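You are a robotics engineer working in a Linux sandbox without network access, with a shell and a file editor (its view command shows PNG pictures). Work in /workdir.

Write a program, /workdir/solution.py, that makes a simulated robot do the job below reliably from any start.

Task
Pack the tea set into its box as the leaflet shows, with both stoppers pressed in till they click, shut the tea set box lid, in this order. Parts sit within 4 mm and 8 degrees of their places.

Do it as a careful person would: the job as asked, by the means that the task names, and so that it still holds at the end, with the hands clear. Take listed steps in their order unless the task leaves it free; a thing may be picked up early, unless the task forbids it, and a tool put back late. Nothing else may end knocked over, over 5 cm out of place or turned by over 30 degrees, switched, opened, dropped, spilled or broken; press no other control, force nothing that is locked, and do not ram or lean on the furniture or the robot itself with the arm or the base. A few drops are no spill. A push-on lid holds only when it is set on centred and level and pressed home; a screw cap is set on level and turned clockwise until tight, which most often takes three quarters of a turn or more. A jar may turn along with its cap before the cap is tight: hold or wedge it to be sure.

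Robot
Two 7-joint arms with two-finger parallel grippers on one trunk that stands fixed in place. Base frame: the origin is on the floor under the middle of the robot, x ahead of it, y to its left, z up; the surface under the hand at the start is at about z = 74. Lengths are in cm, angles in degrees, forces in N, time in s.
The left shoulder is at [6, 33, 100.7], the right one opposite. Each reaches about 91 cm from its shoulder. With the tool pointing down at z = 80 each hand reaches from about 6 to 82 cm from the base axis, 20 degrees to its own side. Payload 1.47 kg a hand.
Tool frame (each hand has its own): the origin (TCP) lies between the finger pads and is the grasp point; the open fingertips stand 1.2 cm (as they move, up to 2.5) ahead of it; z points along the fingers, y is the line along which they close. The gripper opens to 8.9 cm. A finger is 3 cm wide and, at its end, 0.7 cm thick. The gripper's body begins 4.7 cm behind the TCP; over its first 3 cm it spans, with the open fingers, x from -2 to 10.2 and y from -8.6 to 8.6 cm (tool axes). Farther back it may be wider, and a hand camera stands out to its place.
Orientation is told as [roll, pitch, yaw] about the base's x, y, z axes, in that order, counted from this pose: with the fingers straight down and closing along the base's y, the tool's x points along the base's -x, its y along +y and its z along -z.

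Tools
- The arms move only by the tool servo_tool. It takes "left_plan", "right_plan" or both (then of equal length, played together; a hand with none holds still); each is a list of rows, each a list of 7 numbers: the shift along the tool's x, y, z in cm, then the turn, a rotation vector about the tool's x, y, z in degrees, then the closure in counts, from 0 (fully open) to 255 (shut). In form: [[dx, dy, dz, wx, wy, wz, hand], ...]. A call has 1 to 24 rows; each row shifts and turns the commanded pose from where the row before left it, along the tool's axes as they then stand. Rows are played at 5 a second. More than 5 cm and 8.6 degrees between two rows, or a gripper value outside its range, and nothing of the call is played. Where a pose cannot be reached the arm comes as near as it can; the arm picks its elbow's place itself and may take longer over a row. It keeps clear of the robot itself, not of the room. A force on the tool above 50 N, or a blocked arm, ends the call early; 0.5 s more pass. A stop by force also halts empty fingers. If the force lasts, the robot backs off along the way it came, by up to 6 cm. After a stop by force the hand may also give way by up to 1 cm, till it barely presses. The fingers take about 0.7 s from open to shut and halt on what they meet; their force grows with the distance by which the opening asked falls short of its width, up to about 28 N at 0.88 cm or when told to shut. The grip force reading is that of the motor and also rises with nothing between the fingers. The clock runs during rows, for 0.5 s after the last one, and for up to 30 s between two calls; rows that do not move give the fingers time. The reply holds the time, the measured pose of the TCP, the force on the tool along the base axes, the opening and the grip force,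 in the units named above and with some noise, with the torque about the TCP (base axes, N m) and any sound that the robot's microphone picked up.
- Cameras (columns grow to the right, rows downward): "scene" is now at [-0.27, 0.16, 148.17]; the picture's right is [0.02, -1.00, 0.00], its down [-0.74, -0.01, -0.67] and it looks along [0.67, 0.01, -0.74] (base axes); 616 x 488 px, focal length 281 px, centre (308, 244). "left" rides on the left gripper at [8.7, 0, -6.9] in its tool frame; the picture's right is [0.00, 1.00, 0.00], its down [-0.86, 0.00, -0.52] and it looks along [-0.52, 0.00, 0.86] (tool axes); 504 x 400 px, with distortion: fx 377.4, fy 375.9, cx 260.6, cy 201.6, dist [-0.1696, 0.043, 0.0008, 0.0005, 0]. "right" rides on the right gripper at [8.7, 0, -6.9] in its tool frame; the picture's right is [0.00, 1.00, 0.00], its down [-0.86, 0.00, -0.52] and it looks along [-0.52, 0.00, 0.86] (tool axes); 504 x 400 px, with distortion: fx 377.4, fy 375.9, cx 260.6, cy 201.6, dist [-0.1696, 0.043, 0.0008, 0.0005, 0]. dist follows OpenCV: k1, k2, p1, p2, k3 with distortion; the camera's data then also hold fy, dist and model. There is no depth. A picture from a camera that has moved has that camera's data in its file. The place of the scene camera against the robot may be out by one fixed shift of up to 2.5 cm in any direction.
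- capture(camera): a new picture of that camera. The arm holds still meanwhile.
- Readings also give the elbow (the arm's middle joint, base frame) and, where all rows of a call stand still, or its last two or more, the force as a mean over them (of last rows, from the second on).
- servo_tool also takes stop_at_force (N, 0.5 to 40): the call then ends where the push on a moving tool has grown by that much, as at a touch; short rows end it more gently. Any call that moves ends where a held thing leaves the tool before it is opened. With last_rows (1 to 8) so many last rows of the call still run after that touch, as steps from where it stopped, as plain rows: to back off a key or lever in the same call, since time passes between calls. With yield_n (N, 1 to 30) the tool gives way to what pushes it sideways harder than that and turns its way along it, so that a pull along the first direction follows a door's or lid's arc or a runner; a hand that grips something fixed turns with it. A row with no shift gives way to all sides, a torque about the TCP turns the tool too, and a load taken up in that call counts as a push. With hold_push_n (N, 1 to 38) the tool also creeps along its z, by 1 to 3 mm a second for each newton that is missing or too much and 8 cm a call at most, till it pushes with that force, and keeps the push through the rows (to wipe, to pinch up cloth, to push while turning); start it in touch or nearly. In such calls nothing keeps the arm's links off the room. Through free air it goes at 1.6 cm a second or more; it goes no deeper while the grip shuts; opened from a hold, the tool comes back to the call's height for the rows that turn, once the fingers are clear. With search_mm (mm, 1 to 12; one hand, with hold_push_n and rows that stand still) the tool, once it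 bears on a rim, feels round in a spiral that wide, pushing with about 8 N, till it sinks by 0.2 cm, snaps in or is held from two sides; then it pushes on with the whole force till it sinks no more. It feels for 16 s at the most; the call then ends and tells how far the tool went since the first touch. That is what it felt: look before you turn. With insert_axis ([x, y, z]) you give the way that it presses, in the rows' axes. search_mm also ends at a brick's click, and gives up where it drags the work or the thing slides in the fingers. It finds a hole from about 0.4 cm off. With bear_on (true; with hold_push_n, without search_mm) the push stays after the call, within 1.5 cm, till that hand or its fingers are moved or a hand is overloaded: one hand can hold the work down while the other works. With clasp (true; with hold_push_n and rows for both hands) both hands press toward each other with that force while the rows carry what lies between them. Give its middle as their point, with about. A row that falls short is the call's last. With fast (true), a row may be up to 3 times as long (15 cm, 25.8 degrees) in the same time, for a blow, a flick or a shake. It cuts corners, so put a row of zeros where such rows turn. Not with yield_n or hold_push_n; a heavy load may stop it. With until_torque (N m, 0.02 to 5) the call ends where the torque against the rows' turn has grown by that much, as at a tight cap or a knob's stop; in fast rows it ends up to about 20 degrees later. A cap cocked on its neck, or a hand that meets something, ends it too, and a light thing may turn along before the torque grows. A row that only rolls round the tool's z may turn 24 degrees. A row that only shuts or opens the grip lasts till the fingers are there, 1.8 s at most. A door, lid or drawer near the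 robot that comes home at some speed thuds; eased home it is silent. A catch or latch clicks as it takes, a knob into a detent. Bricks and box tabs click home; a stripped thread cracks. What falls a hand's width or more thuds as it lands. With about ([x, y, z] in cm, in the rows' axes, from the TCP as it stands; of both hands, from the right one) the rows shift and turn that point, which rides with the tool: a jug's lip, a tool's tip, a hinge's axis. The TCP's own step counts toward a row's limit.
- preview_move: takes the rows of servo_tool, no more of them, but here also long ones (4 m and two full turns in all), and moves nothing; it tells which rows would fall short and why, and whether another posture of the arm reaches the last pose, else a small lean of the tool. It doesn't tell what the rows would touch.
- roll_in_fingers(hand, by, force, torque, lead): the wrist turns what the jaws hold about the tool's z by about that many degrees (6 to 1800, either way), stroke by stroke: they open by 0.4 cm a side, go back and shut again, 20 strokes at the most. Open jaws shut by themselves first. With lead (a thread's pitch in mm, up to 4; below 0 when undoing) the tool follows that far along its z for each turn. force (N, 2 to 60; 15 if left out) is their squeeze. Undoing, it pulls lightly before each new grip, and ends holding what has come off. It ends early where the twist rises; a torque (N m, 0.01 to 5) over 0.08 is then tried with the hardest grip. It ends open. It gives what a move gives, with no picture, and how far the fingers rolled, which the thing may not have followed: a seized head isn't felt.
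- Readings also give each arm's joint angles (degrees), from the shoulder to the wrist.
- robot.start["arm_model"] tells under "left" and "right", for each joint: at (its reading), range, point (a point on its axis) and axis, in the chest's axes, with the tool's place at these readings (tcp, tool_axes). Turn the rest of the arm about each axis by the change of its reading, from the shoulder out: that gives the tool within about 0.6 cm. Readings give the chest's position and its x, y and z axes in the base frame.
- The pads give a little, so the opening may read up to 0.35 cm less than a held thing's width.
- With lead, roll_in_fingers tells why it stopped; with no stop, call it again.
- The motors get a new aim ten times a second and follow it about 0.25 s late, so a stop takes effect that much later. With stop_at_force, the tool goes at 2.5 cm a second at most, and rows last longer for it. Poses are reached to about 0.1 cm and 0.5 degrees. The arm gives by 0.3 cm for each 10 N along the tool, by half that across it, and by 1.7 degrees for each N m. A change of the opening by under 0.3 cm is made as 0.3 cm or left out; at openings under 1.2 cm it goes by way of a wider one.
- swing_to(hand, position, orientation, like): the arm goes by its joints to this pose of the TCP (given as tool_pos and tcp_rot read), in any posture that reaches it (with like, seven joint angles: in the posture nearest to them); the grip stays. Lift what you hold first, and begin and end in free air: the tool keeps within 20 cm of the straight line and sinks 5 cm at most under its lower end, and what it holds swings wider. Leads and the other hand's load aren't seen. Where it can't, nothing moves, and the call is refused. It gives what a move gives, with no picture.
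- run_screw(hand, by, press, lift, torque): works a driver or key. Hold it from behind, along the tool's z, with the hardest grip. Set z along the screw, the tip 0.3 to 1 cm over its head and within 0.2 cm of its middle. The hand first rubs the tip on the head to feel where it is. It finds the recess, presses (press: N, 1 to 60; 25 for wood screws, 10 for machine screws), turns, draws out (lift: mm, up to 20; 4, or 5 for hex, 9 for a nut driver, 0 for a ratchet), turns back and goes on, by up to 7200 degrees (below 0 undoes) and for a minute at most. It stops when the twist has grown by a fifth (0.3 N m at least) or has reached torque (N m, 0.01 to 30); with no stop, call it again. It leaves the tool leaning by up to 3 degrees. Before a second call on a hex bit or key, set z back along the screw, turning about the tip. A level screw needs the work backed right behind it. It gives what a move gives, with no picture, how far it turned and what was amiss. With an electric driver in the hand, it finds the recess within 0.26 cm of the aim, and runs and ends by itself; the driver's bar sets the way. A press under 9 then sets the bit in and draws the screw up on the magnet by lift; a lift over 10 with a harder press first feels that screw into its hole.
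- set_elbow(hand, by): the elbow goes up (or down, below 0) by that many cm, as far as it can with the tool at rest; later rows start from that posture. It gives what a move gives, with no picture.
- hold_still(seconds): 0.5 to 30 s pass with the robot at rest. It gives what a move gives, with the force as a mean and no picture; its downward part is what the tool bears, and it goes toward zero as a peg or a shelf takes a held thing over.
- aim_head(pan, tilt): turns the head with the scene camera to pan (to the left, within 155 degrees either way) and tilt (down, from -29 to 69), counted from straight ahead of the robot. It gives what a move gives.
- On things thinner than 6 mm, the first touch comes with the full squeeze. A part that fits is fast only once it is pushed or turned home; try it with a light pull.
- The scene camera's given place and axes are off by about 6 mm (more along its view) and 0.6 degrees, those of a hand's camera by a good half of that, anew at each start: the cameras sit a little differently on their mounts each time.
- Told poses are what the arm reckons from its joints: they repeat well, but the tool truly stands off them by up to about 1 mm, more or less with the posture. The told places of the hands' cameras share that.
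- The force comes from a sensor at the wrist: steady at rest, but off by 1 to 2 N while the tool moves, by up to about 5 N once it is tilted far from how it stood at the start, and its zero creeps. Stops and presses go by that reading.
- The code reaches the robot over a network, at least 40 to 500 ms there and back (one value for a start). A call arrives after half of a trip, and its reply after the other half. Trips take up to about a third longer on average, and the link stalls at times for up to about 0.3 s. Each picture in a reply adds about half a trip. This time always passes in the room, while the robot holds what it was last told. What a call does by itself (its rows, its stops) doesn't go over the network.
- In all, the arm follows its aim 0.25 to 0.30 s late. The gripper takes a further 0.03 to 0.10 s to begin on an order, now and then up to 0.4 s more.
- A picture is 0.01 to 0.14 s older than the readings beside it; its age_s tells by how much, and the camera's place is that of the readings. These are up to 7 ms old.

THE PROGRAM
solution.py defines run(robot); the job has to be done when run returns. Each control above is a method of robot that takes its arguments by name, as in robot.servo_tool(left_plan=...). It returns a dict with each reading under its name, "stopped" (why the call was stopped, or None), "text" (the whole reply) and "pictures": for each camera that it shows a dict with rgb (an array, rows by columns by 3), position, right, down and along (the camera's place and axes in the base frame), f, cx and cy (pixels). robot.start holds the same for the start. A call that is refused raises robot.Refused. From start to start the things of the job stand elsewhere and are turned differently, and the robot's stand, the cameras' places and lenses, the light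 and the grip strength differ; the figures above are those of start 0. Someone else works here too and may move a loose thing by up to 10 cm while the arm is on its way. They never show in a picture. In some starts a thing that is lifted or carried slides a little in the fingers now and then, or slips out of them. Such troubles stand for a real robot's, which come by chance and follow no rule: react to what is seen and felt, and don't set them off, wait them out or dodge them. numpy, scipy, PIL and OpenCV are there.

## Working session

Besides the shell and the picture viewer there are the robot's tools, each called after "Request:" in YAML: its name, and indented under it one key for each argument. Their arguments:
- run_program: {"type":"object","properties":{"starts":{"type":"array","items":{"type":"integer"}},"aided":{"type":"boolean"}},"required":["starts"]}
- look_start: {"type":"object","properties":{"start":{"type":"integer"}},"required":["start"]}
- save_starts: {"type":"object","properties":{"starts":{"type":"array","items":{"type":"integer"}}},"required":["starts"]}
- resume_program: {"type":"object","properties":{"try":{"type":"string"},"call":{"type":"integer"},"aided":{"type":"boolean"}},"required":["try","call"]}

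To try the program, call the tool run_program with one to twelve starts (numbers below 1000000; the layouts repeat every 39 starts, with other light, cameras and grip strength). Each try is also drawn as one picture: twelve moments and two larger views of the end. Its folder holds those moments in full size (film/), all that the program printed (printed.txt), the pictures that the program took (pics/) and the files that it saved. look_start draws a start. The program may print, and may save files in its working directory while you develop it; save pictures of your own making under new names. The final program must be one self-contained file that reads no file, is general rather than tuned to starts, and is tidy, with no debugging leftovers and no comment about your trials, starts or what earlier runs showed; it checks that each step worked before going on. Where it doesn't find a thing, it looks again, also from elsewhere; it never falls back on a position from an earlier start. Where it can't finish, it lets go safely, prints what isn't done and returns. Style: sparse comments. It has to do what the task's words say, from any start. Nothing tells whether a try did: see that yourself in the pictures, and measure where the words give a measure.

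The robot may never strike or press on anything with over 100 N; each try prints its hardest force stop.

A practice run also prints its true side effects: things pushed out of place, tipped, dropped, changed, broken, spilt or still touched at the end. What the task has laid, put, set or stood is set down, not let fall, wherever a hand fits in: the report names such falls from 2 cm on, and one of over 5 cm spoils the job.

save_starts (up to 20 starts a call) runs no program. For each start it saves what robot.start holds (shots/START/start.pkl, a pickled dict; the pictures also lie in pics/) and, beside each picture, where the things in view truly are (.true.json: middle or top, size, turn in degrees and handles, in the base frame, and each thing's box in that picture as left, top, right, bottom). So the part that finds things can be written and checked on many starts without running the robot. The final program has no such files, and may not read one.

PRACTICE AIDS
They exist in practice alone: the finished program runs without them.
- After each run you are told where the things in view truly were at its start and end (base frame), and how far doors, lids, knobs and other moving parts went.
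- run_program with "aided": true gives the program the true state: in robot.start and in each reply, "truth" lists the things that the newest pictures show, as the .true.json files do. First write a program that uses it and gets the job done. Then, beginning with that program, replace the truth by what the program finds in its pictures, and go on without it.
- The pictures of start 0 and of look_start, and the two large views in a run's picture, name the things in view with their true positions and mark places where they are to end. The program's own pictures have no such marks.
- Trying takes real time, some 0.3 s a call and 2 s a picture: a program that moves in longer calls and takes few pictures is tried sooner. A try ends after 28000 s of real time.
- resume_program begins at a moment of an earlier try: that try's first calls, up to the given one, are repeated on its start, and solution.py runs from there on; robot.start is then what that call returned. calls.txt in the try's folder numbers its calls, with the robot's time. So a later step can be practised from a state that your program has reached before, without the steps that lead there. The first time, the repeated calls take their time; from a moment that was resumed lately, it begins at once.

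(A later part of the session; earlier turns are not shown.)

View /workdir/dev/v.png

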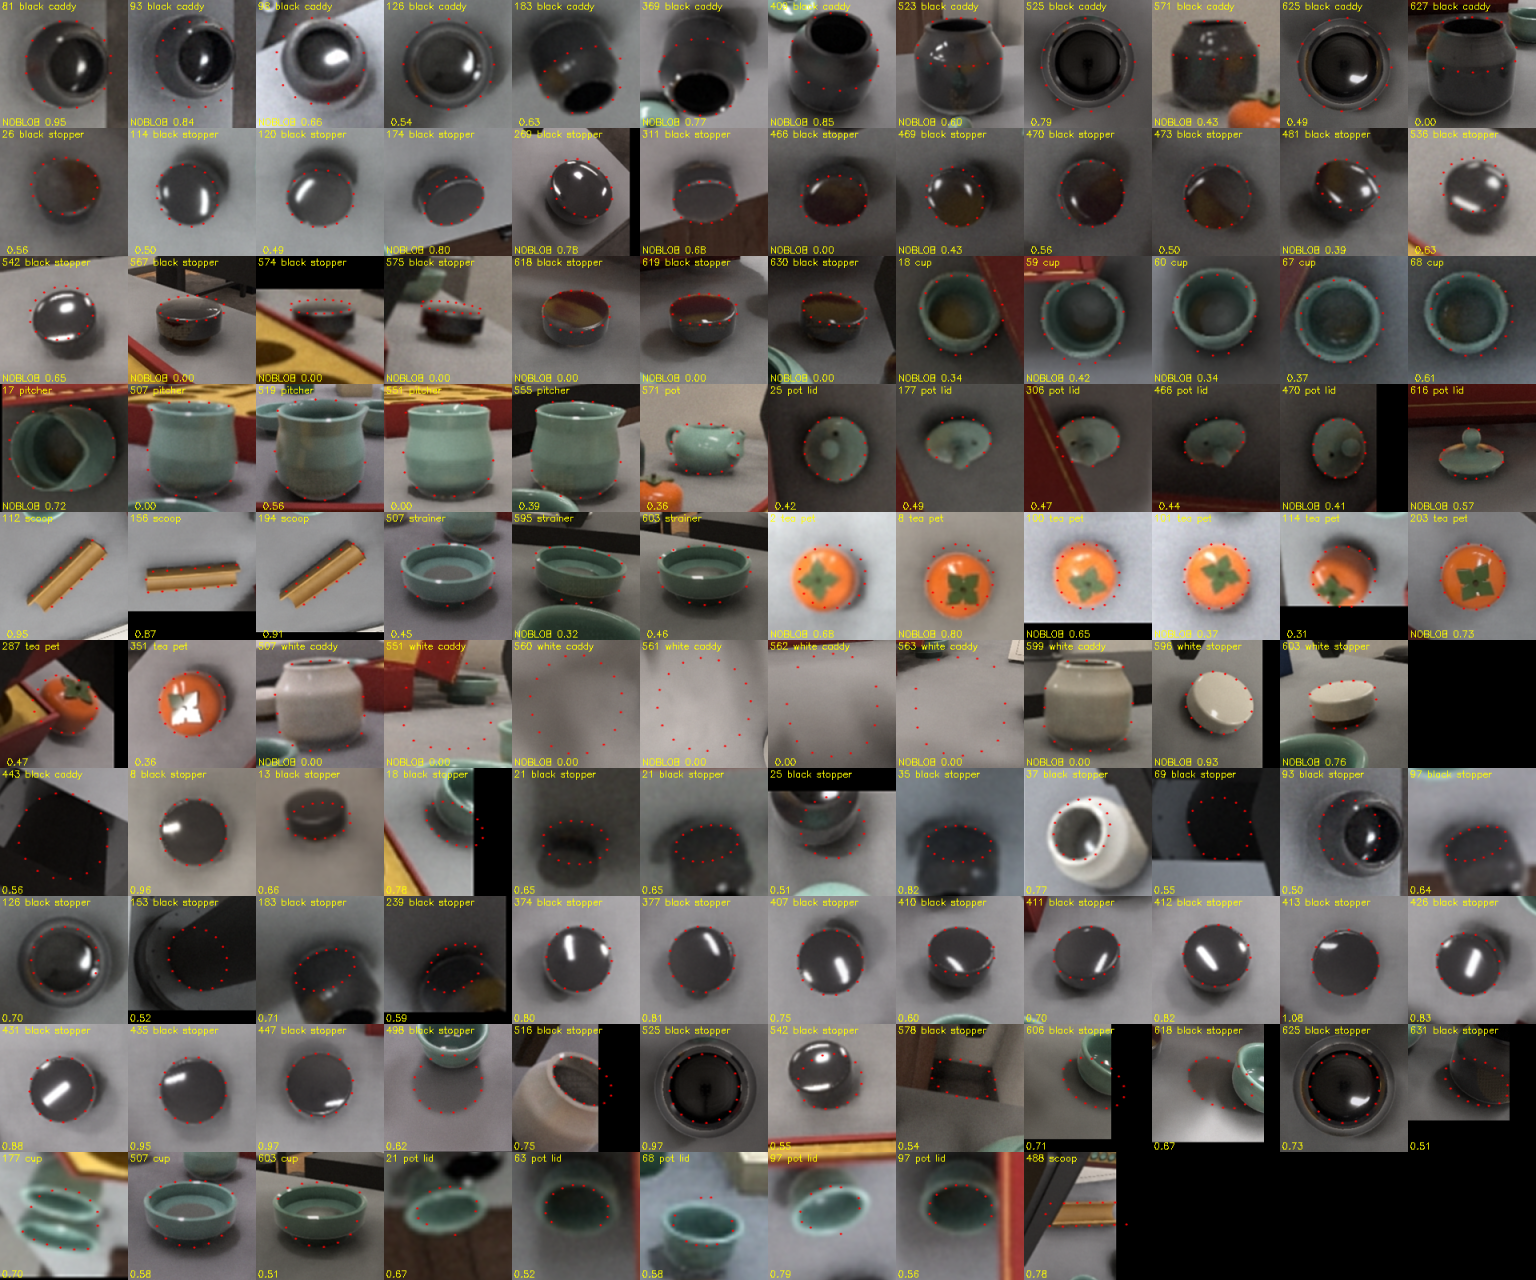

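```bash
cd /workdir/dev; cat > /tmp/q.py <<'E'
from tdet import *
for i,n in ((2,'tea pet'),(8,'tea pet'),(100,'tea pet'),(203,'tea pet'),(466,'black stopper'),(469,'black stopper'),(481,'black stopper'),(618,'black stopper'),(26,'black stopper'),(120,'black stopper'),(59,'cup'),(18,'cup'),(470,'pot lid')):
    p,v=getv(i)
    for t in p['things']:
        if t[0]!=n: continue
        T=tpose(*t);k=K[n]
        if not v.shows(T[None,:3,3])[0]: continue
        s=v.sample(v.project(apply(T,circle(k.radius*.75,k.height*.8,12))));o=v.sample(v.project(apply(T,circle(k.radius+2,0,12))))
        if n=='cup' and np.nanmedian(s[:,2])>4.4: continue
        print(i,n,'hue',np.percentile(bearing(s)%360,[10,50,90]),'sat',np.percentile(norm(s[:,:2]),[10,50,90]),'l',np.percentile(s[:,2]-np.nanmedian(o[:,2]),[10,50,90]),np.nanmedian(o[:,2]))
E
PYTHONPATH=. python3 /tmp/q.py
```

```text
Traceback (most recent call last):
  File "/tmp/q.py", line 1, in <module>
    from tdet import *
  File "/workdir/dev/tdet.py", line 1, in <module>
    from pics import *
  File "/workdir/dev/pics.py", line 1, in <module>
    from load import *
  File "/workdir/dev/load.py", line 5, in <module>
    from sol_all import *
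  File "/tmp/sol_all.py", line 12, in <module>
    import cv2
ModuleNotFoundError: No module named 'cv2'
```

```bash
cd /workdir/dev; printf '#!/bin/sh\ncd /workdir/dev; PYTHONPATH=/workdir/dev:$PYTHONPATH exec python3 -W ignore "$@"\n' > /workdir/dev/py; chmod +x py; ./py /tmp/q.py
```

```text
2 tea pet hue [117.76 133.85 145.87] sat [0.46 0.63 0.83] l [-0.55 -0.4  -0.23] 5.3804274
8 tea pet hue [100.19 133.1  149.33] sat [0.35 0.67 1.01] l [-0.58 -0.19 -0.09] 5.043913
100 tea pet hue [125.18 129.87 147.01] sat [0.49 0.7  0.87] l [-0.24 -0.18 -0.12] 5.326777
203 tea pet hue [123.13 132.33 134.05] sat [0.85 0.96 1.16] l [-0.24 -0.15 -0.05] 4.922589
466 black stopper hue [143.83 167.64 188.36] sat [0.1  0.29 0.37] l [-0.94 -0.77 -0.29] 4.4394855
469 black stopper hue [113.64 128.34 168.41] sat [0.04 0.17 0.5 ] l [-0.65 -0.63 -0.24] 4.431527
481 black stopper hue [135.98 156.45 263.26] sat [0.01 0.04 0.34] l [-0.86 -0.43  0.35] 4.5629177
618 black stopper hue [127.05 150.48 184.17] sat [0.07 0.39 0.7 ] l [-1.07 -0.57 -0.1 ] 4.729641
26 black stopper hue [125.26 132.18 148.22] sat [0.05 0.13 0.39] l [-0.71 -0.52 -0.29] 4.6204796
120 black stopper hue [134.67 154.2  188.84] sat [0.01 0.03 0.04] l [-0.87 -0.64 -0.25] 5.0825896
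59 cup hue [28.62 40.33 50.22] sat [0.11 0.18 0.26] l [-0.5  -0.32  0.15] 4.379098
18 cup hue [nan nan nan] sat [nan nan nan] l [nan nan nan] 5.044159
18 cup hue [27.17 41.77 88.52] sat [0.17 0.24 0.3 ] l [-0.52 -0.03  0.21] 4.1453795
470 pot lid hue [ 54.49 108.43 156.19] sat [0.11 0.13 0.2 ] l [-0.49 -0.27  0.28] 4.0872726
```

```bash
cd /workdir/dev; cat > /tmp/e.py <<'E'
from ed import *
cut(A,'ANY = ','NO_EDGES','''ANY = (-999, 999)
GLARE, MIRRORED_BOX = (ANY, (0, 0.13), (0.15, 9)), ((110, 190), (0.1, 0.7), (-1.3, -0.45))
COLOURS = {
    'celadon': [((0, 56), (0.1, 0.4), ANY)],
    'orange': [((124, 152), (0.42, 1.4), ANY)],
    'clay': [((143, 167), (0.14, 0.45), (-1.3, -0.1))],
    'bamboo': [((110, 128), (0.33, 0.78), ANY)],
    'white': [((70, 140), (0.035, 0.17), (-0.25, 9)), GLARE],
    'black': [(ANY, (0, 0.13), (-9, -0.25)), MIRRORED_BOX],
    'gloss': [(ANY, (0, 0.3), (-1.25, -0.3)), MIRRORED_BOX],
    'glare': [GLARE],
    'mesh': [(ANY, (0, 0.11), (-0.5, 9))],
    'leaf': [((50, 115), (0.15, 0.7), ANY), GLARE],
    'shade': [(ANY, ANY, (-9, -0.2))],
    'hollow': [(ANY, (0, 0.15), (-9, -0.85))],
}
''')
cut(C,'    inside = np.logical_and.reduce','def likeness','''    return np.any([np.all([(low <= value) & (value < high) for value, (low, high) in zip(measures, ranges)], 0)
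                   for ranges in COLOURS[colour]], 0)


''')
sub(C,"elif one.score > 0.5 and","elif one.score > 0.42 and")
sub(C,"key=lambda s: -s.score - 0.12 * s.kind.radius","key=lambda s: -s.score - 0.12 * s.kind.radius - 0.3 * (s.kind is BLACK_CADDY and s.score > 0.48)")
sub(A,'''    weight: float = 0 ''','''    trust: float = 0            # how sure it is that it stands there
    weight: float = 0 ''')
sub(A,'''    @property
    def at(self):''','''    @property
    def sure(self):
        return self.trust > 0.5 or self.seat is not None

    @property
    def at(self):''')
sub(E,"Counter(part.kind for part in self.parts)","Counter(part.kind for part in self.parts if part.sure)")
cut(E,'    def note(self','        self.bare |= view.shows','''    def note(self, view):
        """Enter what a picture shows: the parts on the table, and where it is bare."""
        guesses = [(kind, pose) for kind, pose in blobs(view) if self.on_table(pose[:3, 3]) and view.depth(pose[:3, 3]) < 50]
        guesses += [(part.kind, part.pose) for part in self.loose() if self.on_table(part.at) and self.in_view(view, part.at[None])[0]]
        sightings = [one for one in judge(view, guesses) if self.on_table(one.pose[:3, 3], 0.5)
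                     and all(kind is not one.kind or norm(at - one.pose[:3, 3]) > 1.5 for kind, at in self.mirages)]
        found = []
        for group in detect(view, sightings):
            best = group[0]
            part = min((p for p in self.loose() if p not in found), key=lambda p: norm(p.at - best.pose[:3, 3]), default=None)
            if part is None or norm(part.at - best.pose[:3, 3]) > 2.5:
                if (best.shown < 0.85 and best.score < 0.7) or (best.score < 0.6 and not self.missing()[best.kind]):
                    continue
                part = Part(best.kind, best.pose)
                self.parts.append(part)
            self.update(part, view, group)
            found.append(part)
        self.seen += self.in_view(view, self.cells)
        for part in self.loose():
            if part not in found and self.on_table(part.at) and self.in_view(view, part.at[None])[0]:
                part.trust -= 0.25
                gone = view.scale(part.at) > 0.4 * part.weight and likeness(view, part.kind, part.pose)[0] < 0.12
                if gone or part.trust < 0:
                    self.forget(part, 14 if part.sure else 0)
''')
sub(E,'''        pose = next((one.pose for one in sightings if one.kind is kind), None)
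        if pose is None:
            return
        if kind is not part.kind or norm(pose[:3, 3] - part.at) > 1.2:
            part.kind, part.weight, part.turn_weight = kind, 0, 0
''','''        pose, score = next(((one.pose, one.score) for one in sightings if one.kind is kind), (None, 0))
        if pose is None:
            part.trust -= 0.25
            return
        if kind is not part.kind or norm(pose[:3, 3] - part.at) > 1.0:
            part.kind, part.trust, part.weight, part.turn_weight = kind, 0, 0, 0
        part.trust = min(part.trust + score - 0.3, 1.5)
''')
sub(E,"        self.box, self.angle, self.parts = frame(), LID_OPEN, []\n","        self.box, self.angle, self.parts = frame(), LID_OPEN, []\n        self.mirages = []       # (kind, place) where the fingers found nothing\n")
E
./py /tmp/e.py
cat > tworld.py <<'E'
# replay the survey pictures of runs through World.note
from pics import *
from data import parts
import sys,os
from multiprocessing import Pool
cv2.setNumThreads(1)
NAME={'pet':'tea pet','rest':'lid rest'}
def one(d):
    name=os.path.basename(d);s=int(name.split('start')[1]);P=pics(name);w=World();last={p['side']:p for p in P}
    sc=next(p for p in P if p['side']=='scene');w.box=P[11]['box'];scene=View(sc['pic'],np.median(View(sc['pic']).tone[...,:2],(0,1)))
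    b=find_box(scene)[0];scene.pose=frame(w.box[:3,3]-b[:3,3])@scene.told;w.furnish(scene);n=0
    for p in P[3:]:
        if not any(x in p['who'] for x in('calibrate','survey')): break
        v=mkview(dict(p,balance=last[p['side']]['balance']),last[p['side']]['eye']);v.solids=w.solids();w.note(v);n+=1
    L=[(NAME.get(k,k),np.array(t['centre'][:2])) for k,t in parts(s%39)[1]]
    return name,n,'missing',[k.name for k in w.missing().elements()],'wrong',[(q.kind.name,q.at[:2].round().tolist(),round(float(q.trust),2)) for q in w.parts if not any(k==q.kind.name and norm(c-q.at[:2])<1 for k,c in L)]
if __name__=='__main__':
    with Pool(2) as pool:
        for r in pool.map(one,[d for r in sys.argv[1:] for d in sorted(glob.glob(f'/workdir/runs/{r}*'))]): print(*r)
E
./py tworld.py 018 019 020 021
```

```text
multiprocessing.pool.RemoteTraceback: 
"""
Traceback (most recent call last):
  File "/workdir/dev/tworld.py", line 9, in one
    name=os.path.basename(d);s=int(name.split('start')[1]);P=pics(name);w=World();last={p['side']:p for p in P}
                                                             ~~~~^^^^^^
  File "/workdir/dev/pics.py", line 4, in pics
    P=pickle.load(open(glob.glob(f'/workdir/runs/{run}*/pics.pkl')[0],'rb'))
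                       ~~~~~~~~~~~~~~~~~~~~~~~~~~~~~~~~~~~~~~~~~~~^^^
IndexError: list index out of range
"""

The above exception was the direct cause of the following exception:

Traceback (most recent call last):
  File "/workdir/dev/tworld.py", line 19, in <module>
    for r in pool.map(one,[d for r in sys.argv[1:] for d in sorted(glob.glob(f'/workdir/runs/{r}*'))]): print(*r)
             ~~~~~~~~^^^^^^^^^^^^^^^^^^^^^^^^^^^^^^^^^^^^^^^^^^^^^^^^^^^^^^^^^^^^^^^^^^^^^^^^^^^^^^^^^
IndexError: list index out of range
```

```bash
cd /workdir/dev; ls /workdir/runs/*/pics.pkl; ./py tworld.py 021
```

```text
/workdir/runs/016_start2/pics.pkl
/workdir/runs/017_start2/pics.pkl
/workdir/runs/018_start2/pics.pkl
/workdir/runs/021_start0/pics.pkl
/workdir/runs/021_start12/pics.pkl
/workdir/runs/021_start2/pics.pkl
/workdir/runs/021_start8/pics.pkl
/workdir/runs/022_start2/pics.pkl
/workdir/runs/022_start33/pics.pkl
/workdir/runs/022_start8/pics.pkl
021_start0 24 missing ['pot', 'scoop'] wrong [('white stopper', [57.0, -45.0], 1.5), ('pot', [64.0, 32.0], 0.38)]
021_start12 24 missing ['pot', 'scoop'] wrong [('scoop', [73.0, -34.0], 0.41), ('pot lid', [80.0, -8.0], 1.5), ('black stopper', [67.0, -25.0], 0.13), ('black stopper', [81.0, 6.0], 0.39)]
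021_start2 24 missing [] wrong [('white stopper', [31.0, -25.0], 1.5), ('black stopper', [31.0, 19.0], 1.01)]
021_start8 24 missing [] wrong []
```

```bash
cd /workdir/dev; cat > /tmp/q.py <<'E'
from tdet import *
import sol_all
rows=[]
for i,q in enumerate(SET):
    if q['tag'][:3]=='021' and q['s'] in (0,12) and int(q['tag'].split('#')[1])<27:
        p,v=getv(i)
        for j,t in enumerate(p['things']):
            if t[0] in('scoop','pot') and visible(p,v,j)>.6:
                T=tpose(*t);k=K[t[0]];b=[g for g in blobs(v) if g[0] is k and norm((g[1]-T)[:2,3])<4]
                o=judge(v,b);o2=judge(v,[(k,T)])
                print(q['tag'],t[0],T[:2,3],'depth %.0f'%v.depth(T[:3,3]),[twist(inverse(T)@g[1])[[0,1,5]] for g in b],[(round(x.score,2),twist(inverse(T)@x.pose)[[0,1]]) for x in o],[round(x.score,2) for x in o2])
E
./py /tmp/q.py | sed 's/np.float64//g;s/array//g'
```

```text
021s0#11 scoop [ 68.6 -21.6] depth 42 [([  -0.14,    0.39, -179.31])] [((0.42), ([0.07, 0.54]))] [(0.95)]
021s0#13 pot [63.94 32.49] depth 37 [([  0.55,   0.01, 117.  ])] [((0.63), ([ 0.45, -0.02]))] [(0.63)]
021s0#19 pot [63.94 32.49] depth 43 [([  0.59,   0.25, 117.  ])] [((0.6), ([0.65, 0.19]))] [(0.6)]
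021s0#23 scoop [ 68.6 -21.6] depth 40 [([  -0.35,    0.37, -178.32])] [((0.66), ([0.  , 0.05]))] [(0.98)]
021s12#11 scoop [ 73.  -35.5] depth 35 [([   1.18,   -0.01, -174.4 ])] [((0.87), ([ 0.1 , -0.31]))] [(0.82)]
021s12#13 pot [67.29 28.65] depth 38 [([  0.51,  -0.07, -92.  ])] [((0.76), ([0.54, 0.  ]))] [(0.77)]
021s12#14 scoop [ 73.  -35.5] depth 43 [([  0.62,   0.16, 178.61])] [((0.99), ([ 0.14, -0.18]))] [(0.96)]
021s12#15 scoop [ 73.  -35.5] depth 32 [([   0.49,    0.16, -179.97])] [((0.99), ([ 0.13, -0.02]))] [(0.95)]
021s12#16 scoop [ 73.  -35.5] depth 31 [([  -1.55,   -0.06, -175.15])] [((0.52), ([-1.24,  0.25]))] [(0.8)]
```

```bash
cd /workdir/dev; cat tplan.py; cat data.py | head -60; ls; grep -n '!!' -B6 ../runs/021_start8/trace.txt | cut -c1-260 | head -40
```

```text
from load import *
from data import *
import time,pickle,sys
NAME={'pet':'tea pet','rest':'lid rest'};K={k.name:k for k in KINDS}
class Fake:
    def __init__(s,st): s.start=st
def put(arm,state):
    T=tool_frame(state);r=dict(arm.reading);r[arm.side+'_tool_pos']=T[:3,3];r[arm.side+'_tcp_rot']=Rotation.from_matrix(T[:3,:3]@DOWN).as_euler('xyz',degrees=True)
    r[arm.side+'_joint angles']=np.degrees(arm.chain.solve(np.array(state)[None])[0][0]);arm.reading=r
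def setup(s):
    st=pickle.load(open(f'/workdir/shots/{s}/start.pkl','rb'));arms=[Arm(Fake(st),h) for h in SIDES]
    for a in arms: put(a,a.home)
    box,P=parts(s);w=World();v=View(st['pictures']['scene'] if s not in STARTS else [o for o in survey(s)[0] if o[1]=='scene'][0][3]);B,_=find_box(v)
    w.box=frame([*box['centre'][:2],74],box['yaw']);v.pose[:2,3]+=w.box[:2,3]-B[:2,3];w.furnish(v)
    if s not in STARTS and not -50<w.leaflet[1,3]-w.box[1,3]<-32:
        import sol_all;f=sol_all.find_leaflet;sol_all.find_leaflet=lambda *a:frame((w.front+58,w.box[1,3]-43,74),-90);w.furnish(v);sol_all.find_leaflet=f
    w.parts=[Part(K[NAME.get(k,k)],frame([*t['centre'][:2],74],t['yaw'] if K[NAME.get(k,k)].period else 0)) for k,t in P]
    return w,arms,Planner(w,arms)
if __name__=='__main__':
  for s in map(int,sys.argv[1:]) if sys.argv[1:] else range(39):
    w,arms,pl=setup(s);t0=time.time();out=[]
    for seat in SEATS:
        ps=w.loose(seat.kind) or [Part(seat.kind,frame((40,0,90)))]
        T=w.seat_pose(seat);ws=[(pl.way(p,T,arms,'stopper' in seat.kind.name),p) for p in ps[:]];ok=[x for x in ws if x[0]]
        if ok: wy,p=min(ok,key=lambda x:x[0].cost);out.append('%s%d%s'%(wy.arm.side[0],wy.take[4],"'" if wy.short else ''))
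        else:
            p=ps[0];can=pl.can_take(p,arms);cp=any(np.isfinite(pl.grips(a,seat.kind,T,p,True)[1]).any() for a in arms)
            out.append('[%s:%s]'%(seat.kind.name,('' if can else 'NOTAKE')+('' if cp else 'NOPUT') or 'stage'))
        p.pose=T;p.seat=seat
        if p not in w.parts: w.parts.append(p)
    g=[pl.tab_grip(a,0) for a in arms];c,gr=min(g,key=lambda x:x[0])
    print(s,' '.join(out),'lid',*['%.1f'%x[0] for x in g],gr[0],'%.0fs'%(time.time()-t0))
import pickle,glob,cv2,numpy as np
from lay2 import layout
STARTS=[0,7,27,8,10,12,15,19,21,23,31,32,33,34,25]
def survey(s):
    f=glob.glob(f'/workdir/runs/01[01]_start{s}/log.pkl')[0]
    out,st=pickle.load(open(f,'rb'))
    for o in out: o[3]['rgb']=cv2.imdecode(o[3]['rgb'],1)
    return out,st
KIND={'celadon pot':'pot','celadon pot lid':'pot lid','celadon pitcher':'pitcher','celadon strainer':'strainer','celadon cup':'cup','clay tea pet':'pet','clay lid rest':'rest','bamboo scoop':'scoop'}
def parts(s):
    T=layout(s);out=[]
    for base in ('caddy','stopper'):
        L=sorted([t for t in T if t['name'].endswith(base)],key=lambda t:-t['centre'][1])
        for t in L:
            out.append((('black ' if (t is L[0] if len(L)==2 else t['centre'][1]>T[0]['centre'][1]) else 'white ')+base,t))
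    out+=[(KIND[t['name']],t) for t in T if t['name'] in KIND]
    return T[0],out
ba.py
ba2.py
build.sh
cal0.pkl
cam.py
close.py
col.py
data.py
e1.py
ed.py
exp_common.py
false.png
feat.py
feat2.py
feat3.py
k0.py
kin.py
lay.py
lay2.py
lay3.py
lib0.py
load.py
m0.png
m1.png
m2.png
m3.png
miss.png
mk.py
mkexp.py
mkset.py
mont.py
mont2.py
ortho.py
pics.py
prof.py
prof2.py
py
side.py
side2.py
t1.py
t2.py
t3.py
t4.py
tdet.py
tlid.py
tno.py
tplan.py
trace.py
tscene.py
tworld.py
v.png
v2.png
120-82 160 l pack>put>release>grip 1 [74.24  6.63 79.75] [   0.4   10.7 -158.1] F [ 0.1  0.5 -0.2] o 6.7 0.0 J [23 60  0 56 -8 57 49] M [-0.09  0.03 -0.01] 
121-83 162 l pack>put>release>line 5 [74.22  6.62 83.67] [   0.4   10.7 -158.2] F [ 0.4  0.1 -0.5] o 6.7 0.1 J [23 57  0 54 -8 61 48] M [-0.02  0.05  0.  ] 
122-84 PIC 29 left pack>sits_well>look>look
123-    refit_box box agree 0.86 d [-0.11 -0.17  0.04] rot [ 0.    0.   -0.16]
124-    sits_well white caddy agree 1.00 d [ 0.01 -0.02  0.19] rot [ 0.2   0.31 -0.  ]
125-  ## sits_well ('white caddy', True, array([ 0.01, -0.02,  0.19,  0.2 ,  0.31, -0.  ]), ('true', array([-0.05,  0.08, -0.01]), 'yaw', 0, 'tilt', 0, 'box', array([-0.13,  0.09])))
126:!! no free way for the hand; looking again
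127:!! no free way for the hand; looking again
128:!! no free way for the hand; looking again
129:!! no free way for the hand; looking again
130:!! no free way for the hand; looking again
--
165-111 231 r travel>park>go>swing 0 [ 27.99 -47.89 111.95] [ -0.2  10.1 170.1] F [-0.6  0.2  0.5] o 6.44 0.0 J [-37 -48  -1 133   4  86 -28] M [-0.04 -0.07  0.  ] 
166-112 234 l reach_for>travel>go>swing 0 [56.72 32.55 82.11] [  0.1   0.  122.9] F [0.  0.2 0.2] o 6.7 0.1 J [  0  19   1 119   0  43 -56] M [-0.03  0.01  0.  ] 
167-113 236 l reach_for>travel>go>grip 1 [56.71 32.45 82.1 ] [  0.1   0.  122.9] F [-0.3  0.  -0.1] o 8.35 0.1 J [  0  18   1 119   0  43 -56] M [ 0.   -0.04  0.  ] 
168-114 PIC 34 left pack>reach_for>look>look
169-    judge [('pot', 0.35, [0.15, -0.15])]
170-  ## note missing pot,black stopper,pot lid,tea pet | extra 
171:!! the pot is not where it was seen; looking again
```

```bash
cd /workdir/dev; cat > replay.py <<'E'
# rebuild the planner's state at a call of a run
from pics import *
import re,os
K={k.name:k for k in KINDS}
class Fake:
    def __init__(s,st): s.start=st
def state_at(run,call):
    d=glob.glob(f'/workdir/runs/{run}*')[0];s=int(d.split('start')[1]);P=pics(run);p=[q for q in P if q['n']<=call][-1]
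    pk=Packer(Fake(pickle.load(open(f'/workdir/shots/{s%39}/start.pkl','rb'))));w=pk.world
    sc=next(q for q in P if q['side']=='scene');w.box=P[min(11,len(P)-1)]['box'];scene=View(sc['pic'],np.median(View(sc['pic']).tone[...,:2],(0,1)))
    b=find_box(scene)[0];scene.pose=frame(w.box[:3,3]-b[:3,3])@scene.told;w.furnish(scene);w.box=p['box'];w.angle=p['angle']
    w.parts=[Part(K[k],T,seat=None if i is None else SEATS[i],trust=1) for k,T,i in p['parts']]
    m=np.load(d+'/map.npz');w.seen,w.bare,w.clutter=m['seen'],m['bare'],m['clutter']
    for l in open(d+'/trace.txt'):
        m=re.match(r'(\d+) \d+ ([lr]) \S+ \d+ \[(.*?)\] \[(.*?)\] F .* o (\S+) .* J \[(.*?)\]',l)
        if m and int(m[1])<=call:
            a=pk.arms[m[2]=='r'];f=lambda t:[float(x) for x in t.split()];r=dict(a.reading)
            r.update({a.side+'_tool_pos':f(m[3]),a.side+'_tcp_rot':f(m[4]),a.side+'_opening':float(m[5]),a.side+'_joint angles':f(m[6])});a.reading=r;a.opening=float(m[5]);a.aimed=a.pose
    return pk,P
E
cat > /tmp/q.py <<'E'
from replay import *
import sol_all,time
for run,call in (('021_start8',84),('021_start0',105),('021_start0',398),('021_start2',313),('021_start12',202),('021_start12',307)):
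    pk,P=state_at(run,call);pl=pk.planner;w=pk.world
    print(run,call,[(a.state.round(),np.degrees(a.posture[0]).round()) for a in pk.arms],w.angle)
    for a in pk.arms:
        j,T=a.posture
        print(' room',a.side,pl.hand_room(a,T[None],a.opening,None),pl.link_room(a,j[None]),pl.room(a,a.state[None],a.opening),end=' ')
        try: print('park',len(pl.route(a,a.home)))
        except Mishap as e: print(e)
    os.system(f"grep -m1 -A3 '^{call} ' /workdir/runs/{run}/trace.txt | cut -c1-150")
E
./py /tmp/q.py | sed 's/np.float64//g;s/array//g'
```

```text
84 PIC 29 left pack>sits_well>look>look
    refit_box box agree 0.86 d [-0.11 -0.17  0.04] rot [ 0.    0.   -0.16]
    sits_well white caddy agree 1.00 d [ 0.01 -0.02  0.19] rot [ 0.2   0.31 -0.  ]
  ## sits_well ('white caddy', True, ([ 0.01, -0.02,  0.19,  0.2 ,  0.31, -0.  ]), ('true', ([-0.05,  0.08, -0.01]), 'yaw', 0, 'tilt', 0, 'b
105 PIC 36 right find>survey>look>look
  ## note missing black caddy,pot | extra black stopper
!! no free way for the hand; looking again
106 240 r travel>park>go>swing 0 [ 27.93 -47.91 112.03] [  0.1  10.  170.1] F [-0.3 -0.2  0.3] o 8.88 0.0 J [-37 -48  -1 132   4  86 -28] M [ 0.04 -0.
398 PIC 124 left find>survey>look>look
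  ## note missing black caddy | extra black stopper
!! no black caddy was found; looking again
!! no free way for the hand; looking again
313 PIC 96 right find>survey>look>look
  ## note missing black caddy | extra black stopper,black stopper
!! no free way for the hand; looking again
314 727 r reach_for>travel>go>grip 1 [ 48.42 -49.2   89.06] [  -0.1   75.1 -152.5] F [ 2.7 -0.7  1.5] o 6.41 0.1 J [-56  38   0 132 -86 -74  10] M [-0
202 476 r fill>pack>take>line 5 [ 70.68 -48.97  84.49] [  -0.1   -0.4 -172. ] F [-0.2  0.3 -0.9] o 5.28 27.5 J [-15  47   2  69  -2  65 -21] M [-0.03 
!! no free way for the hand; looking again
203 485 r recover>grip 1 [ 70.68 -48.98  84.47] [  -0.1   -0.4 -172. ] F [ 0.1  0.1 -0.3] o 8.88 0.1 J [-15  47   2  69  -2  65 -21] M [-0.01  0.01  0
204 488 r survey>travel>go>swing 0 [ 64.23 -47.23  98.67] [ -0.1  31.2 168.9] F [-0.1  0.5 -0.2] o 8.88 0.2 J [-15   6   1 119   4  24  -6] M [-0.06 -
307 PIC 85 left find>survey>look>look
  ## note missing pitcher | extra 
!! no free way for the hand; looking again
308 738 l survey>travel>go>swing 0 [75.68 22.27 93.7 ] [ 0.1 59.8 91.3] F [-1.9  0.7 -0.9] o 8.88 0.1 J [  -9   59    1   49   58   87 -109] M [-0.26 
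021_start8 84 [(([74.,  7., 84., 22., 11.]), ([23., 57.,  0., 54., -8., 61., 48.])), (([ 28., -48., 112., -10.,  10.]), ([-37., -48.,  -1., 133.,   4.,  86., -28.]))] 108
 room left [1.95] [2.92] [1.98] park 2
 room right [36.54] [36.06] [35.97] park 1
021_start0 105 [(([ 28.,  48., 112.,  10.,  10.]), ([-37., -48.,  -1., 132.,   4.,  86., -28.])), (([ 75., -50.,  97.,  57.,  45.]), ([-28.,  46.,   2.,  61.,  46.,  73., -97.]))] 108
 room left [36.33] [42.06] [36.32] park 1
 room right [11.34] [30.04] [11.34] park 1
021_start0 398 [(([ 68.,  27.,  89., -55.,  75.]), ([-19.,  56.,   0.,  88., -86., -69.,  37.])), (([ 28., -48., 112., -10.,  10.]), ([-37., -47.,  -1., 132.,   4.,  87., -27.]))] 108
 room left [4.35] [7.94] [4.35] park 2
 room right [36.95] [42.07] [36.94] park 1
021_start2 313 [(([ 28.,  48., 112.,  10.,  10.]), ([-37., -48.,  -1., 133.,   4.,  86., -28.])), (([ 48., -49.,  89.,  28.,  75.]), ([-56.,  38.,   0., 132., -86., -74.,  10.]))] 108
 room left [36.5] [36.42] [36.33] park 1
 room right [5.7] [6.66] [5.7] park 2
021_start12 202 [(([ 28.,  48., 112.,  10.,  10.]), ([-37., -48.,  -1., 132.,   4.,  86., -27.])), (([ 71., -49.,  84.,   8.,  -0.]), ([-15.,  47.,   2.,  69.,  -2.,  65., -21.]))] 108
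 room left [37.25] [42.3] [37.25] park 1
 room right [2.98] [19.2] [2.98] park 1
021_start12 307 [(([ 56.,  48.,  89., -82.,  75.]), ([ -41.,   46.,    1.,   84.,   56.,  103., -139.])), (([ 28., -48., 112., -10.,  10.]), ([-37., -48.,  -1., 133.,   4.,  86., -27.]))] 108
 room left [16.9] [31.65] [16.9] park 1
 room right [36.96] [42.28] [36.97] park 1
```

```bash
cd /workdir/runs; grep -n 'lid' 021_start12/trace.txt | grep -v 'note\|PIC' | cut -c1-270 | head -30; grep -n '_lid' 018_start2/trace.txt | cut -c1-250 | head; cat ../dev/e1.py; cd ../dev; ./py -c "
from pics import *
P=pics('021_start12')
print([t for t in P[40]['truth'] if 'box' in t['name']])"
```

```text
174:120 279 r take_lid>travel>go>grip 1 [ 54.33 -33.31  96.92] [ -0.1  44.9 -49. ] F [-0.8  0.2 -0.2] o 4.88 0.0 J [ -13   33   -1   76   26  109 -145] M [ 0.   -0.07 -0.04] 
175:121 281 r take_lid>travel>go>swing 0 [ 65.83 -12.25 102.94] [   0.2   42.2 -116.3] F [-0.5  0.2  0.1] o 4.88 0.1 J [  9  13   2 102  47  47 -81] M [-0.05 -0.05 -0.05] 
176:122 285 r take_lid>travel>go>swing 0 [ 69.61  -5.94 103.92] [  0.3  39.8 179.7] F [-0.5  0.4  0. ] o 4.88 0.0 J [ 27  19  -1  95 -32  33  48] M [-0.04 -0.09 -0.03] 
177:123 288 r find>lid_held>take_lid>line 9 [ 71.84  -6.08 101.25] [  0.3  39.9 179.7] F [-0.5 -0.1 -0.3] o 4.88 0.0 J [ 26  24  -1  92 -32  31  48] M [ 0.   -0.08  0.03] 
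178:124 290 r find>lid_held>take_lid>grip 1 [ 71.83  -6.08 101.19] [ -0.3  39.8 179.3] F [-0.6 -0.2  0.1] o 3.2 11.2 J [ 26  24  -1  93 -32  30  48] M [ 0.04 -0.07 -0.06] 
179:125 296 r fill>find>lid_held>swing_lid 24 [47.18 -5.74 95.05] [  0.2  40.  179.5] F [ 0.1  1.8 -1.2] o 3.2 11.0 J [ 34  -8   5 140 -58  28  86] M [ 0.06 -0.1  -0.03] 
180:126 299 r fill>find>lid_held>swing_lid 9 [42.32 -5.73 87.19] [  0.1  40.1 179.5] F [ 1.5  0.4 -1.3] o 3.2 11.2 J [ 33  -4   9 146 -77  26 112] M [ 0.02 -0.1  -0.02] 
191:134 316 l lid_held>park>go>swing 0 [ 27.95  47.95 112.01] [   0.1   10.1 -170. ] F [-0.3  0.   0.1] o 8.88 0.0 J [-37 -48  -1 133   4  86 -28] M [ 0.   -0.03 -0.02] 
192:135 322 r fill>find>lid_held>swing_lid 24 [ 62.65  -5.96 102.42] [  0.1  39.9 179.6] F [-0.3  0.2  0.8] o 3.2 11.2 J [ 28   8   1 111 -39  30  58] M [ 0.01 -0.01  0.05] 
193:136 325 r fill>find>lid_held>swing_lid 9 [ 71.79  -6.03 101.2 ] [  0.1  39.9 179.6] F [-3.  -0.6  0.3] o 3.2 10.6 J [ 24  24   1  92 -33  31  49] M [ 0.08 -0.02  0.08] 
194:137 326 r find>lid_held>let_lid_go>grip 1 [ 71.85  -6.07 101.19] [  0.1  39.9 179.6] F [-0.6  0.1 -0.3] o 4.75 0.0 J [ 24  24   1  92 -33  31  49] M [-0.01 -0.09  0.01] 
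195:138 328 r find>lid_held>let_lid_go>line 5 [ 69.6   -6.05 103.84] [  0.1  39.9 179.6] F [-0.4 -0.3 -0.2] o 4.75 0.1 J [ 25  19   2  96 -33  33  49] M [ 0.04 -0.07  0.04] 
196:139 339 r take_lid>travel>go>swing 0 [ 69.65  -5.98 103.9 ] [  0.1  39.8 179.6] F [-0.5 -0.3 -0.5] o 4.75 0.1 J [ 25  19   2  95 -33  33  49] M [ 0.03 -0.12  0.04] 
197:140 342 r clear_behind_lid>lid_held>take_lid>line 8 [ 71.87  -5.99 101.21] [  0.1  39.9 179.5] F [-0.4 -0.1 -0.1] o 4.75 0.1 J [ 24  24   1  92 -33  31  49] M [ 0.02 -0.06  0.03] 
198:141 344 r clear_behind_lid>lid_held>take_lid>grip 1 [ 71.89  -6.05 101.29] [  0.1  40.  179.5] F [-0.2 -0.4  2.1] o 3.2 11.2 J [ 24  24   1  92 -33  31  49] M [ 0.03 -0.09  0.13] 
199:142 349 r <genexpr>>clear_behind_lid>lid_held>swing_lid 24 [47.3  -5.79 95.08] [  0.1  39.9 179.4] F [ 1.3  0.1 -2.5] o 3.2 10.9 J [ 32  -8   7 139 -57  28  86] M [-0.07 -0.06 -0.07] 
200:143 352 r <genexpr>>clear_behind_lid>lid_held>swing_lid 9 [42.4  -5.69 87.25] [  0.   40.1 179.3] F [ 2.   0.2 -1.9] o 3.2 10.8 J [ 31  -4  11 146 -77  26 112] M [-0.06 -0.13 -0.17] 
208:149 365 l clear_behind_lid>stage>take>line 8 [81.46  8.86 79.23] [  0.1  24.2 165.2] F [-0.8 -0.1 -0.3] o 6.67 0.0 J [18 64  0 56 -2 36  5] M [ 0.   -0.11 -0.01] 
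209:150 366 l clear_behind_lid>stage>take>grip 1 [81.45  8.85 79.22] [  0.1  24.2 165.2] F [-0.6 -0.4 -0.3] o 5.4 23.8 J [18 64  0 56 -2 36  5] M [ 0.01 -0.13 -0.01] 
210:151 368 l clear_behind_lid>stage>take>line 6 [81.41  8.87 83.18] [  0.1  24.1 165.2] F [-0.9  0.  -1.2] o 5.4 23.8 J [18 60  0 56 -2 40  4] M [ 0.   -0.13 -0.02] 
211:152 370 l clear_behind_lid>stage>go>swing 0 [74.93 13.32 83.83] [  0.   24.2 159.7] F [-1.  -0.1 -1.3] o 5.4 23.9 J [15 42  1 88  3 26 -7] M [ 0.02 -0.15  0.01] 
212:153 373 l clear_behind_lid>stage>go>swing 0 [46.93 27.97 83.22] [  0.2  24.1 149.7] F [-0.7  0.1 -1.3] o 5.4 24.3 J [  9  -4   1 154  49  11 -67] M [-0.03 -0.1  -0.01] 
213:154 375 l clear_behind_lid>stage>set_down>line 4 [47.04 27.97 80.71] [ -0.2  24.  149.5] F [-1.   0.1 -1. ] o 5.4 23.7 J [ 11   1   1 152  63   8 -80] M [-0.04 -0.13  0.  ] 
214:155 377 l clear_behind_lid>stage>set_down>line 7 [47.   27.99 79.27] [ -0.2  24.  149.5] F [-0.8  0.  -1.1] o 5.4 23.3 J [ 11   5   2 150  73   7 -89] M [-0.02 -0.11  0.  ] 
225:163 397 l lid_held>park>go>swing 0 [53.57 25.3  99.06] [  -0.2    4.7 -171.1] F [-0.4 -0.3  0. ] o 2.33 0.0 J [ 12  -2  -2 116  -2  61  20] M [ 0.04 -0.05 -0.01] 
226:164 399 l lid_held>park>go>swing 0 [ 27.98  47.96 112.03] [   0.2   10.2 -169.9] F [-0.3 -0.4  0. ] o 2.33 0.0 J [-37 -48  -1 133   4  86 -28] M [ 0.06 -0.05 -0.01] 
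227:165 405 r <genexpr>>clear_behind_lid>lid_held>swing_lid 24 [ 62.67  -5.94 102.46] [  0.1  40.  179.5] F [-0.4 -0.2  2. ] o 3.2 11.1 J [ 26   8   2 111 -40  30  59] M [ 0.04 -0.1   0.09] 
228:166 408 r <genexpr>>clear_behind_lid>lid_held>swing_lid 9 [ 71.82  -5.99 101.23] [  0.1  39.7 179.5] F [-3.  -0.3  1.5] o 3.2 11.3 J [ 26  24  -1  92 -32  31  48] M [-0.03  0.   -0.02] 
229:167 409 r clear_behind_lid>lid_held>let_lid_go>grip 1 [ 71.84  -6.05 101.18] [  0.1  40.  179.5] F [-0.8 -0.3  0.5] o 4.75 0.0 J [ 26  24  -1  92 -32  30  49] M [-0.04 -0.08  0.  ] 
230:168 411 r clear_behind_lid>lid_held>let_lid_go>line 5 [ 69.53  -6.05 103.83] [  0.1  40.  179.5] F [-0.4  0.3 -0.3] o 4.75 0.1 J [ 26  19   0  96 -32  33  49] M [-0.03 -0.08 -0.01] 
169:116 269 l take_lid>travel>park>go 11 [ 28.    48.14 111.95] [   0.3   10.3 -170.3] F [ 0.  -0.2  0.1] o 8.87 0.1 J [ 116   50 -167  132   18   90  -44] E [ 7 -6 -1] 
170:117 274 l take_lid>travel>park>swing 0 [ 28.01  48.01 112.04] [   0.     9.9 -170. ] F [-0.4  0.1 -0.2] o 8.87 0.0 J [-37 -48  -1 132   4  86 -27] E [0 1 0] 
171:118 275 r take_lid>travel>go>grip 1 [ 27.98 -47.99 112.01] [  0.2  10.  170.1] F [0.7 0.  0.1] o 4.81 0.0 J [-37 -48  -1 132   4  86 -28] E [ 0 -1  0] 
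172:119 279 r lid_held>take_lid>travel>go 14 [ 62.27  -1.57 104.3 ] [ -0.2  35.9 179.1] F [ 1.9 -0.2  0.3] o 4.81 0.1 J [-86 -29 109 102  14  36  25] E [-6 10 -3] 
173:120 281 r find>lid_held>take_lid>line 8 [ 64.28  -1.71 101.36] [ -0.2  35.9 179.1] F [ 1.6 -0.3  0.5] o 4.81 0.1 J [-93 -32 115 101  18  33  23] E [-6 10 -3] 
174:121 283 r find>lid_held>take_lid>grip 1 [ 64.28  -1.75 101.56] [ -0.2  36.2 179.1] F [ 0.7 -0.5  3.3] o 3.2 11.5 J [-93 -32 114 101  17  33  23] E [-6 10 -3] 
175:122 288 r fill>find>lid_held>swing_lid 24 [38.86 -1.33 94.08] [  0.3  36.  179.2] F [ 3.  -0.8 -1.1] o 3.2 10.7 J [-21 -40  74 145  19  27  41] E [-14  12  -6] 
176:123 290 r fill>find>lid_held>swing_lid 7 [36.42 -1.19 91.29] [ -0.2  36.5 178.9] F [-1.1 -0.7  1.2] o 3.2 10.6 J [-19 -41  78 149  22  24  45] E [-16  11  -7] stopped in row 5 (right hand): the force on the tool passed its limit at 50 N (the read
193:134 314 l take_lid>travel>park>go 21 [ 27.76  47.87 112.04] [  -0.1   10.2 -170. ] F [-0.3  0.1 -0.1] o 8.87 0.0 J [-38 -48   0 133   4  87 -28] E [0 0 0] 
194:135 316 r lid_held>take_lid>travel>go 3 [32.27 -1.25 89.59] [ -0.2  43.8 179. ] F [ 3.5 -0.4 -0.7] o 3.2 10.9 J [-11 -51  83 155  24  21  54] E [-21  10 -11] 
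from mkexp import build
build('''
def run(robot):
    p=Packer(robot); p.prepare(); w=p.world; true_parts(w); w.clutter[:]=99; w.note=lambda v:None
    done=set()
    for part in sorted(w.parts,key=lambda q:q.at[1]):
        if part.kind in done or part.at[0]>75: continue
        done.add(part.kind); arm=p.arms[int(part.at[1]<0)]; mid=apply(part.pose,(0,0,part.kind.height/2))
        for tilts,dist in (((0,),14),((31,),14),((-20,-12),16),((-35,-30),18)):
            S=np.array([[0,0,0,h,t] for h in range(0,360,15) for t in tilts],float); cam=tool_frame(S)@CAMERA
            S=arm.chain.unwound(shifted(S,mid-dist*cam[:,:3,2]-cam[:,:3,3]))
            if tilts[0]==0: S=shifted(S,UP*2.5)
            g=p.planner.room(arm,S,OPEN); g[np.abs(S[:,3]-arm.chain.azimuth(S))>165]=-1
            S=S[g>0.8]
            if not len(S): continue
            eye=(tool_frame(S)@CAMERA)[:,:3,3]
            clear=np.array([in_sight(e,apply(part.pose,part.kind.hull),w.solids()+[cuboid(q.pose,(-3,3),(-3,3),(0,q.kind.height)) for q in w.parts if q is not part]).mean() for e in eye])
            s=S[np.argmax(clear+0.1*p.planner.random.random(len(S)))]
            try: p.travel(arm,s,OPEN); p.look(arm); _PICS[-1]['about']=(part.kind.name,part.pose.copy())
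            except Mishap as m: _say('!!',m,arm.state,s)
''',[2,8,33])
[{'name': 'tea set box', 'centre': [54.8, -5.7, 75.8], 'size': [36.4, 22.4, 3.7], 'yaw': -91.0, 'tilt': 0, 'foot_top_z': [74.0, 77.7]}]
```

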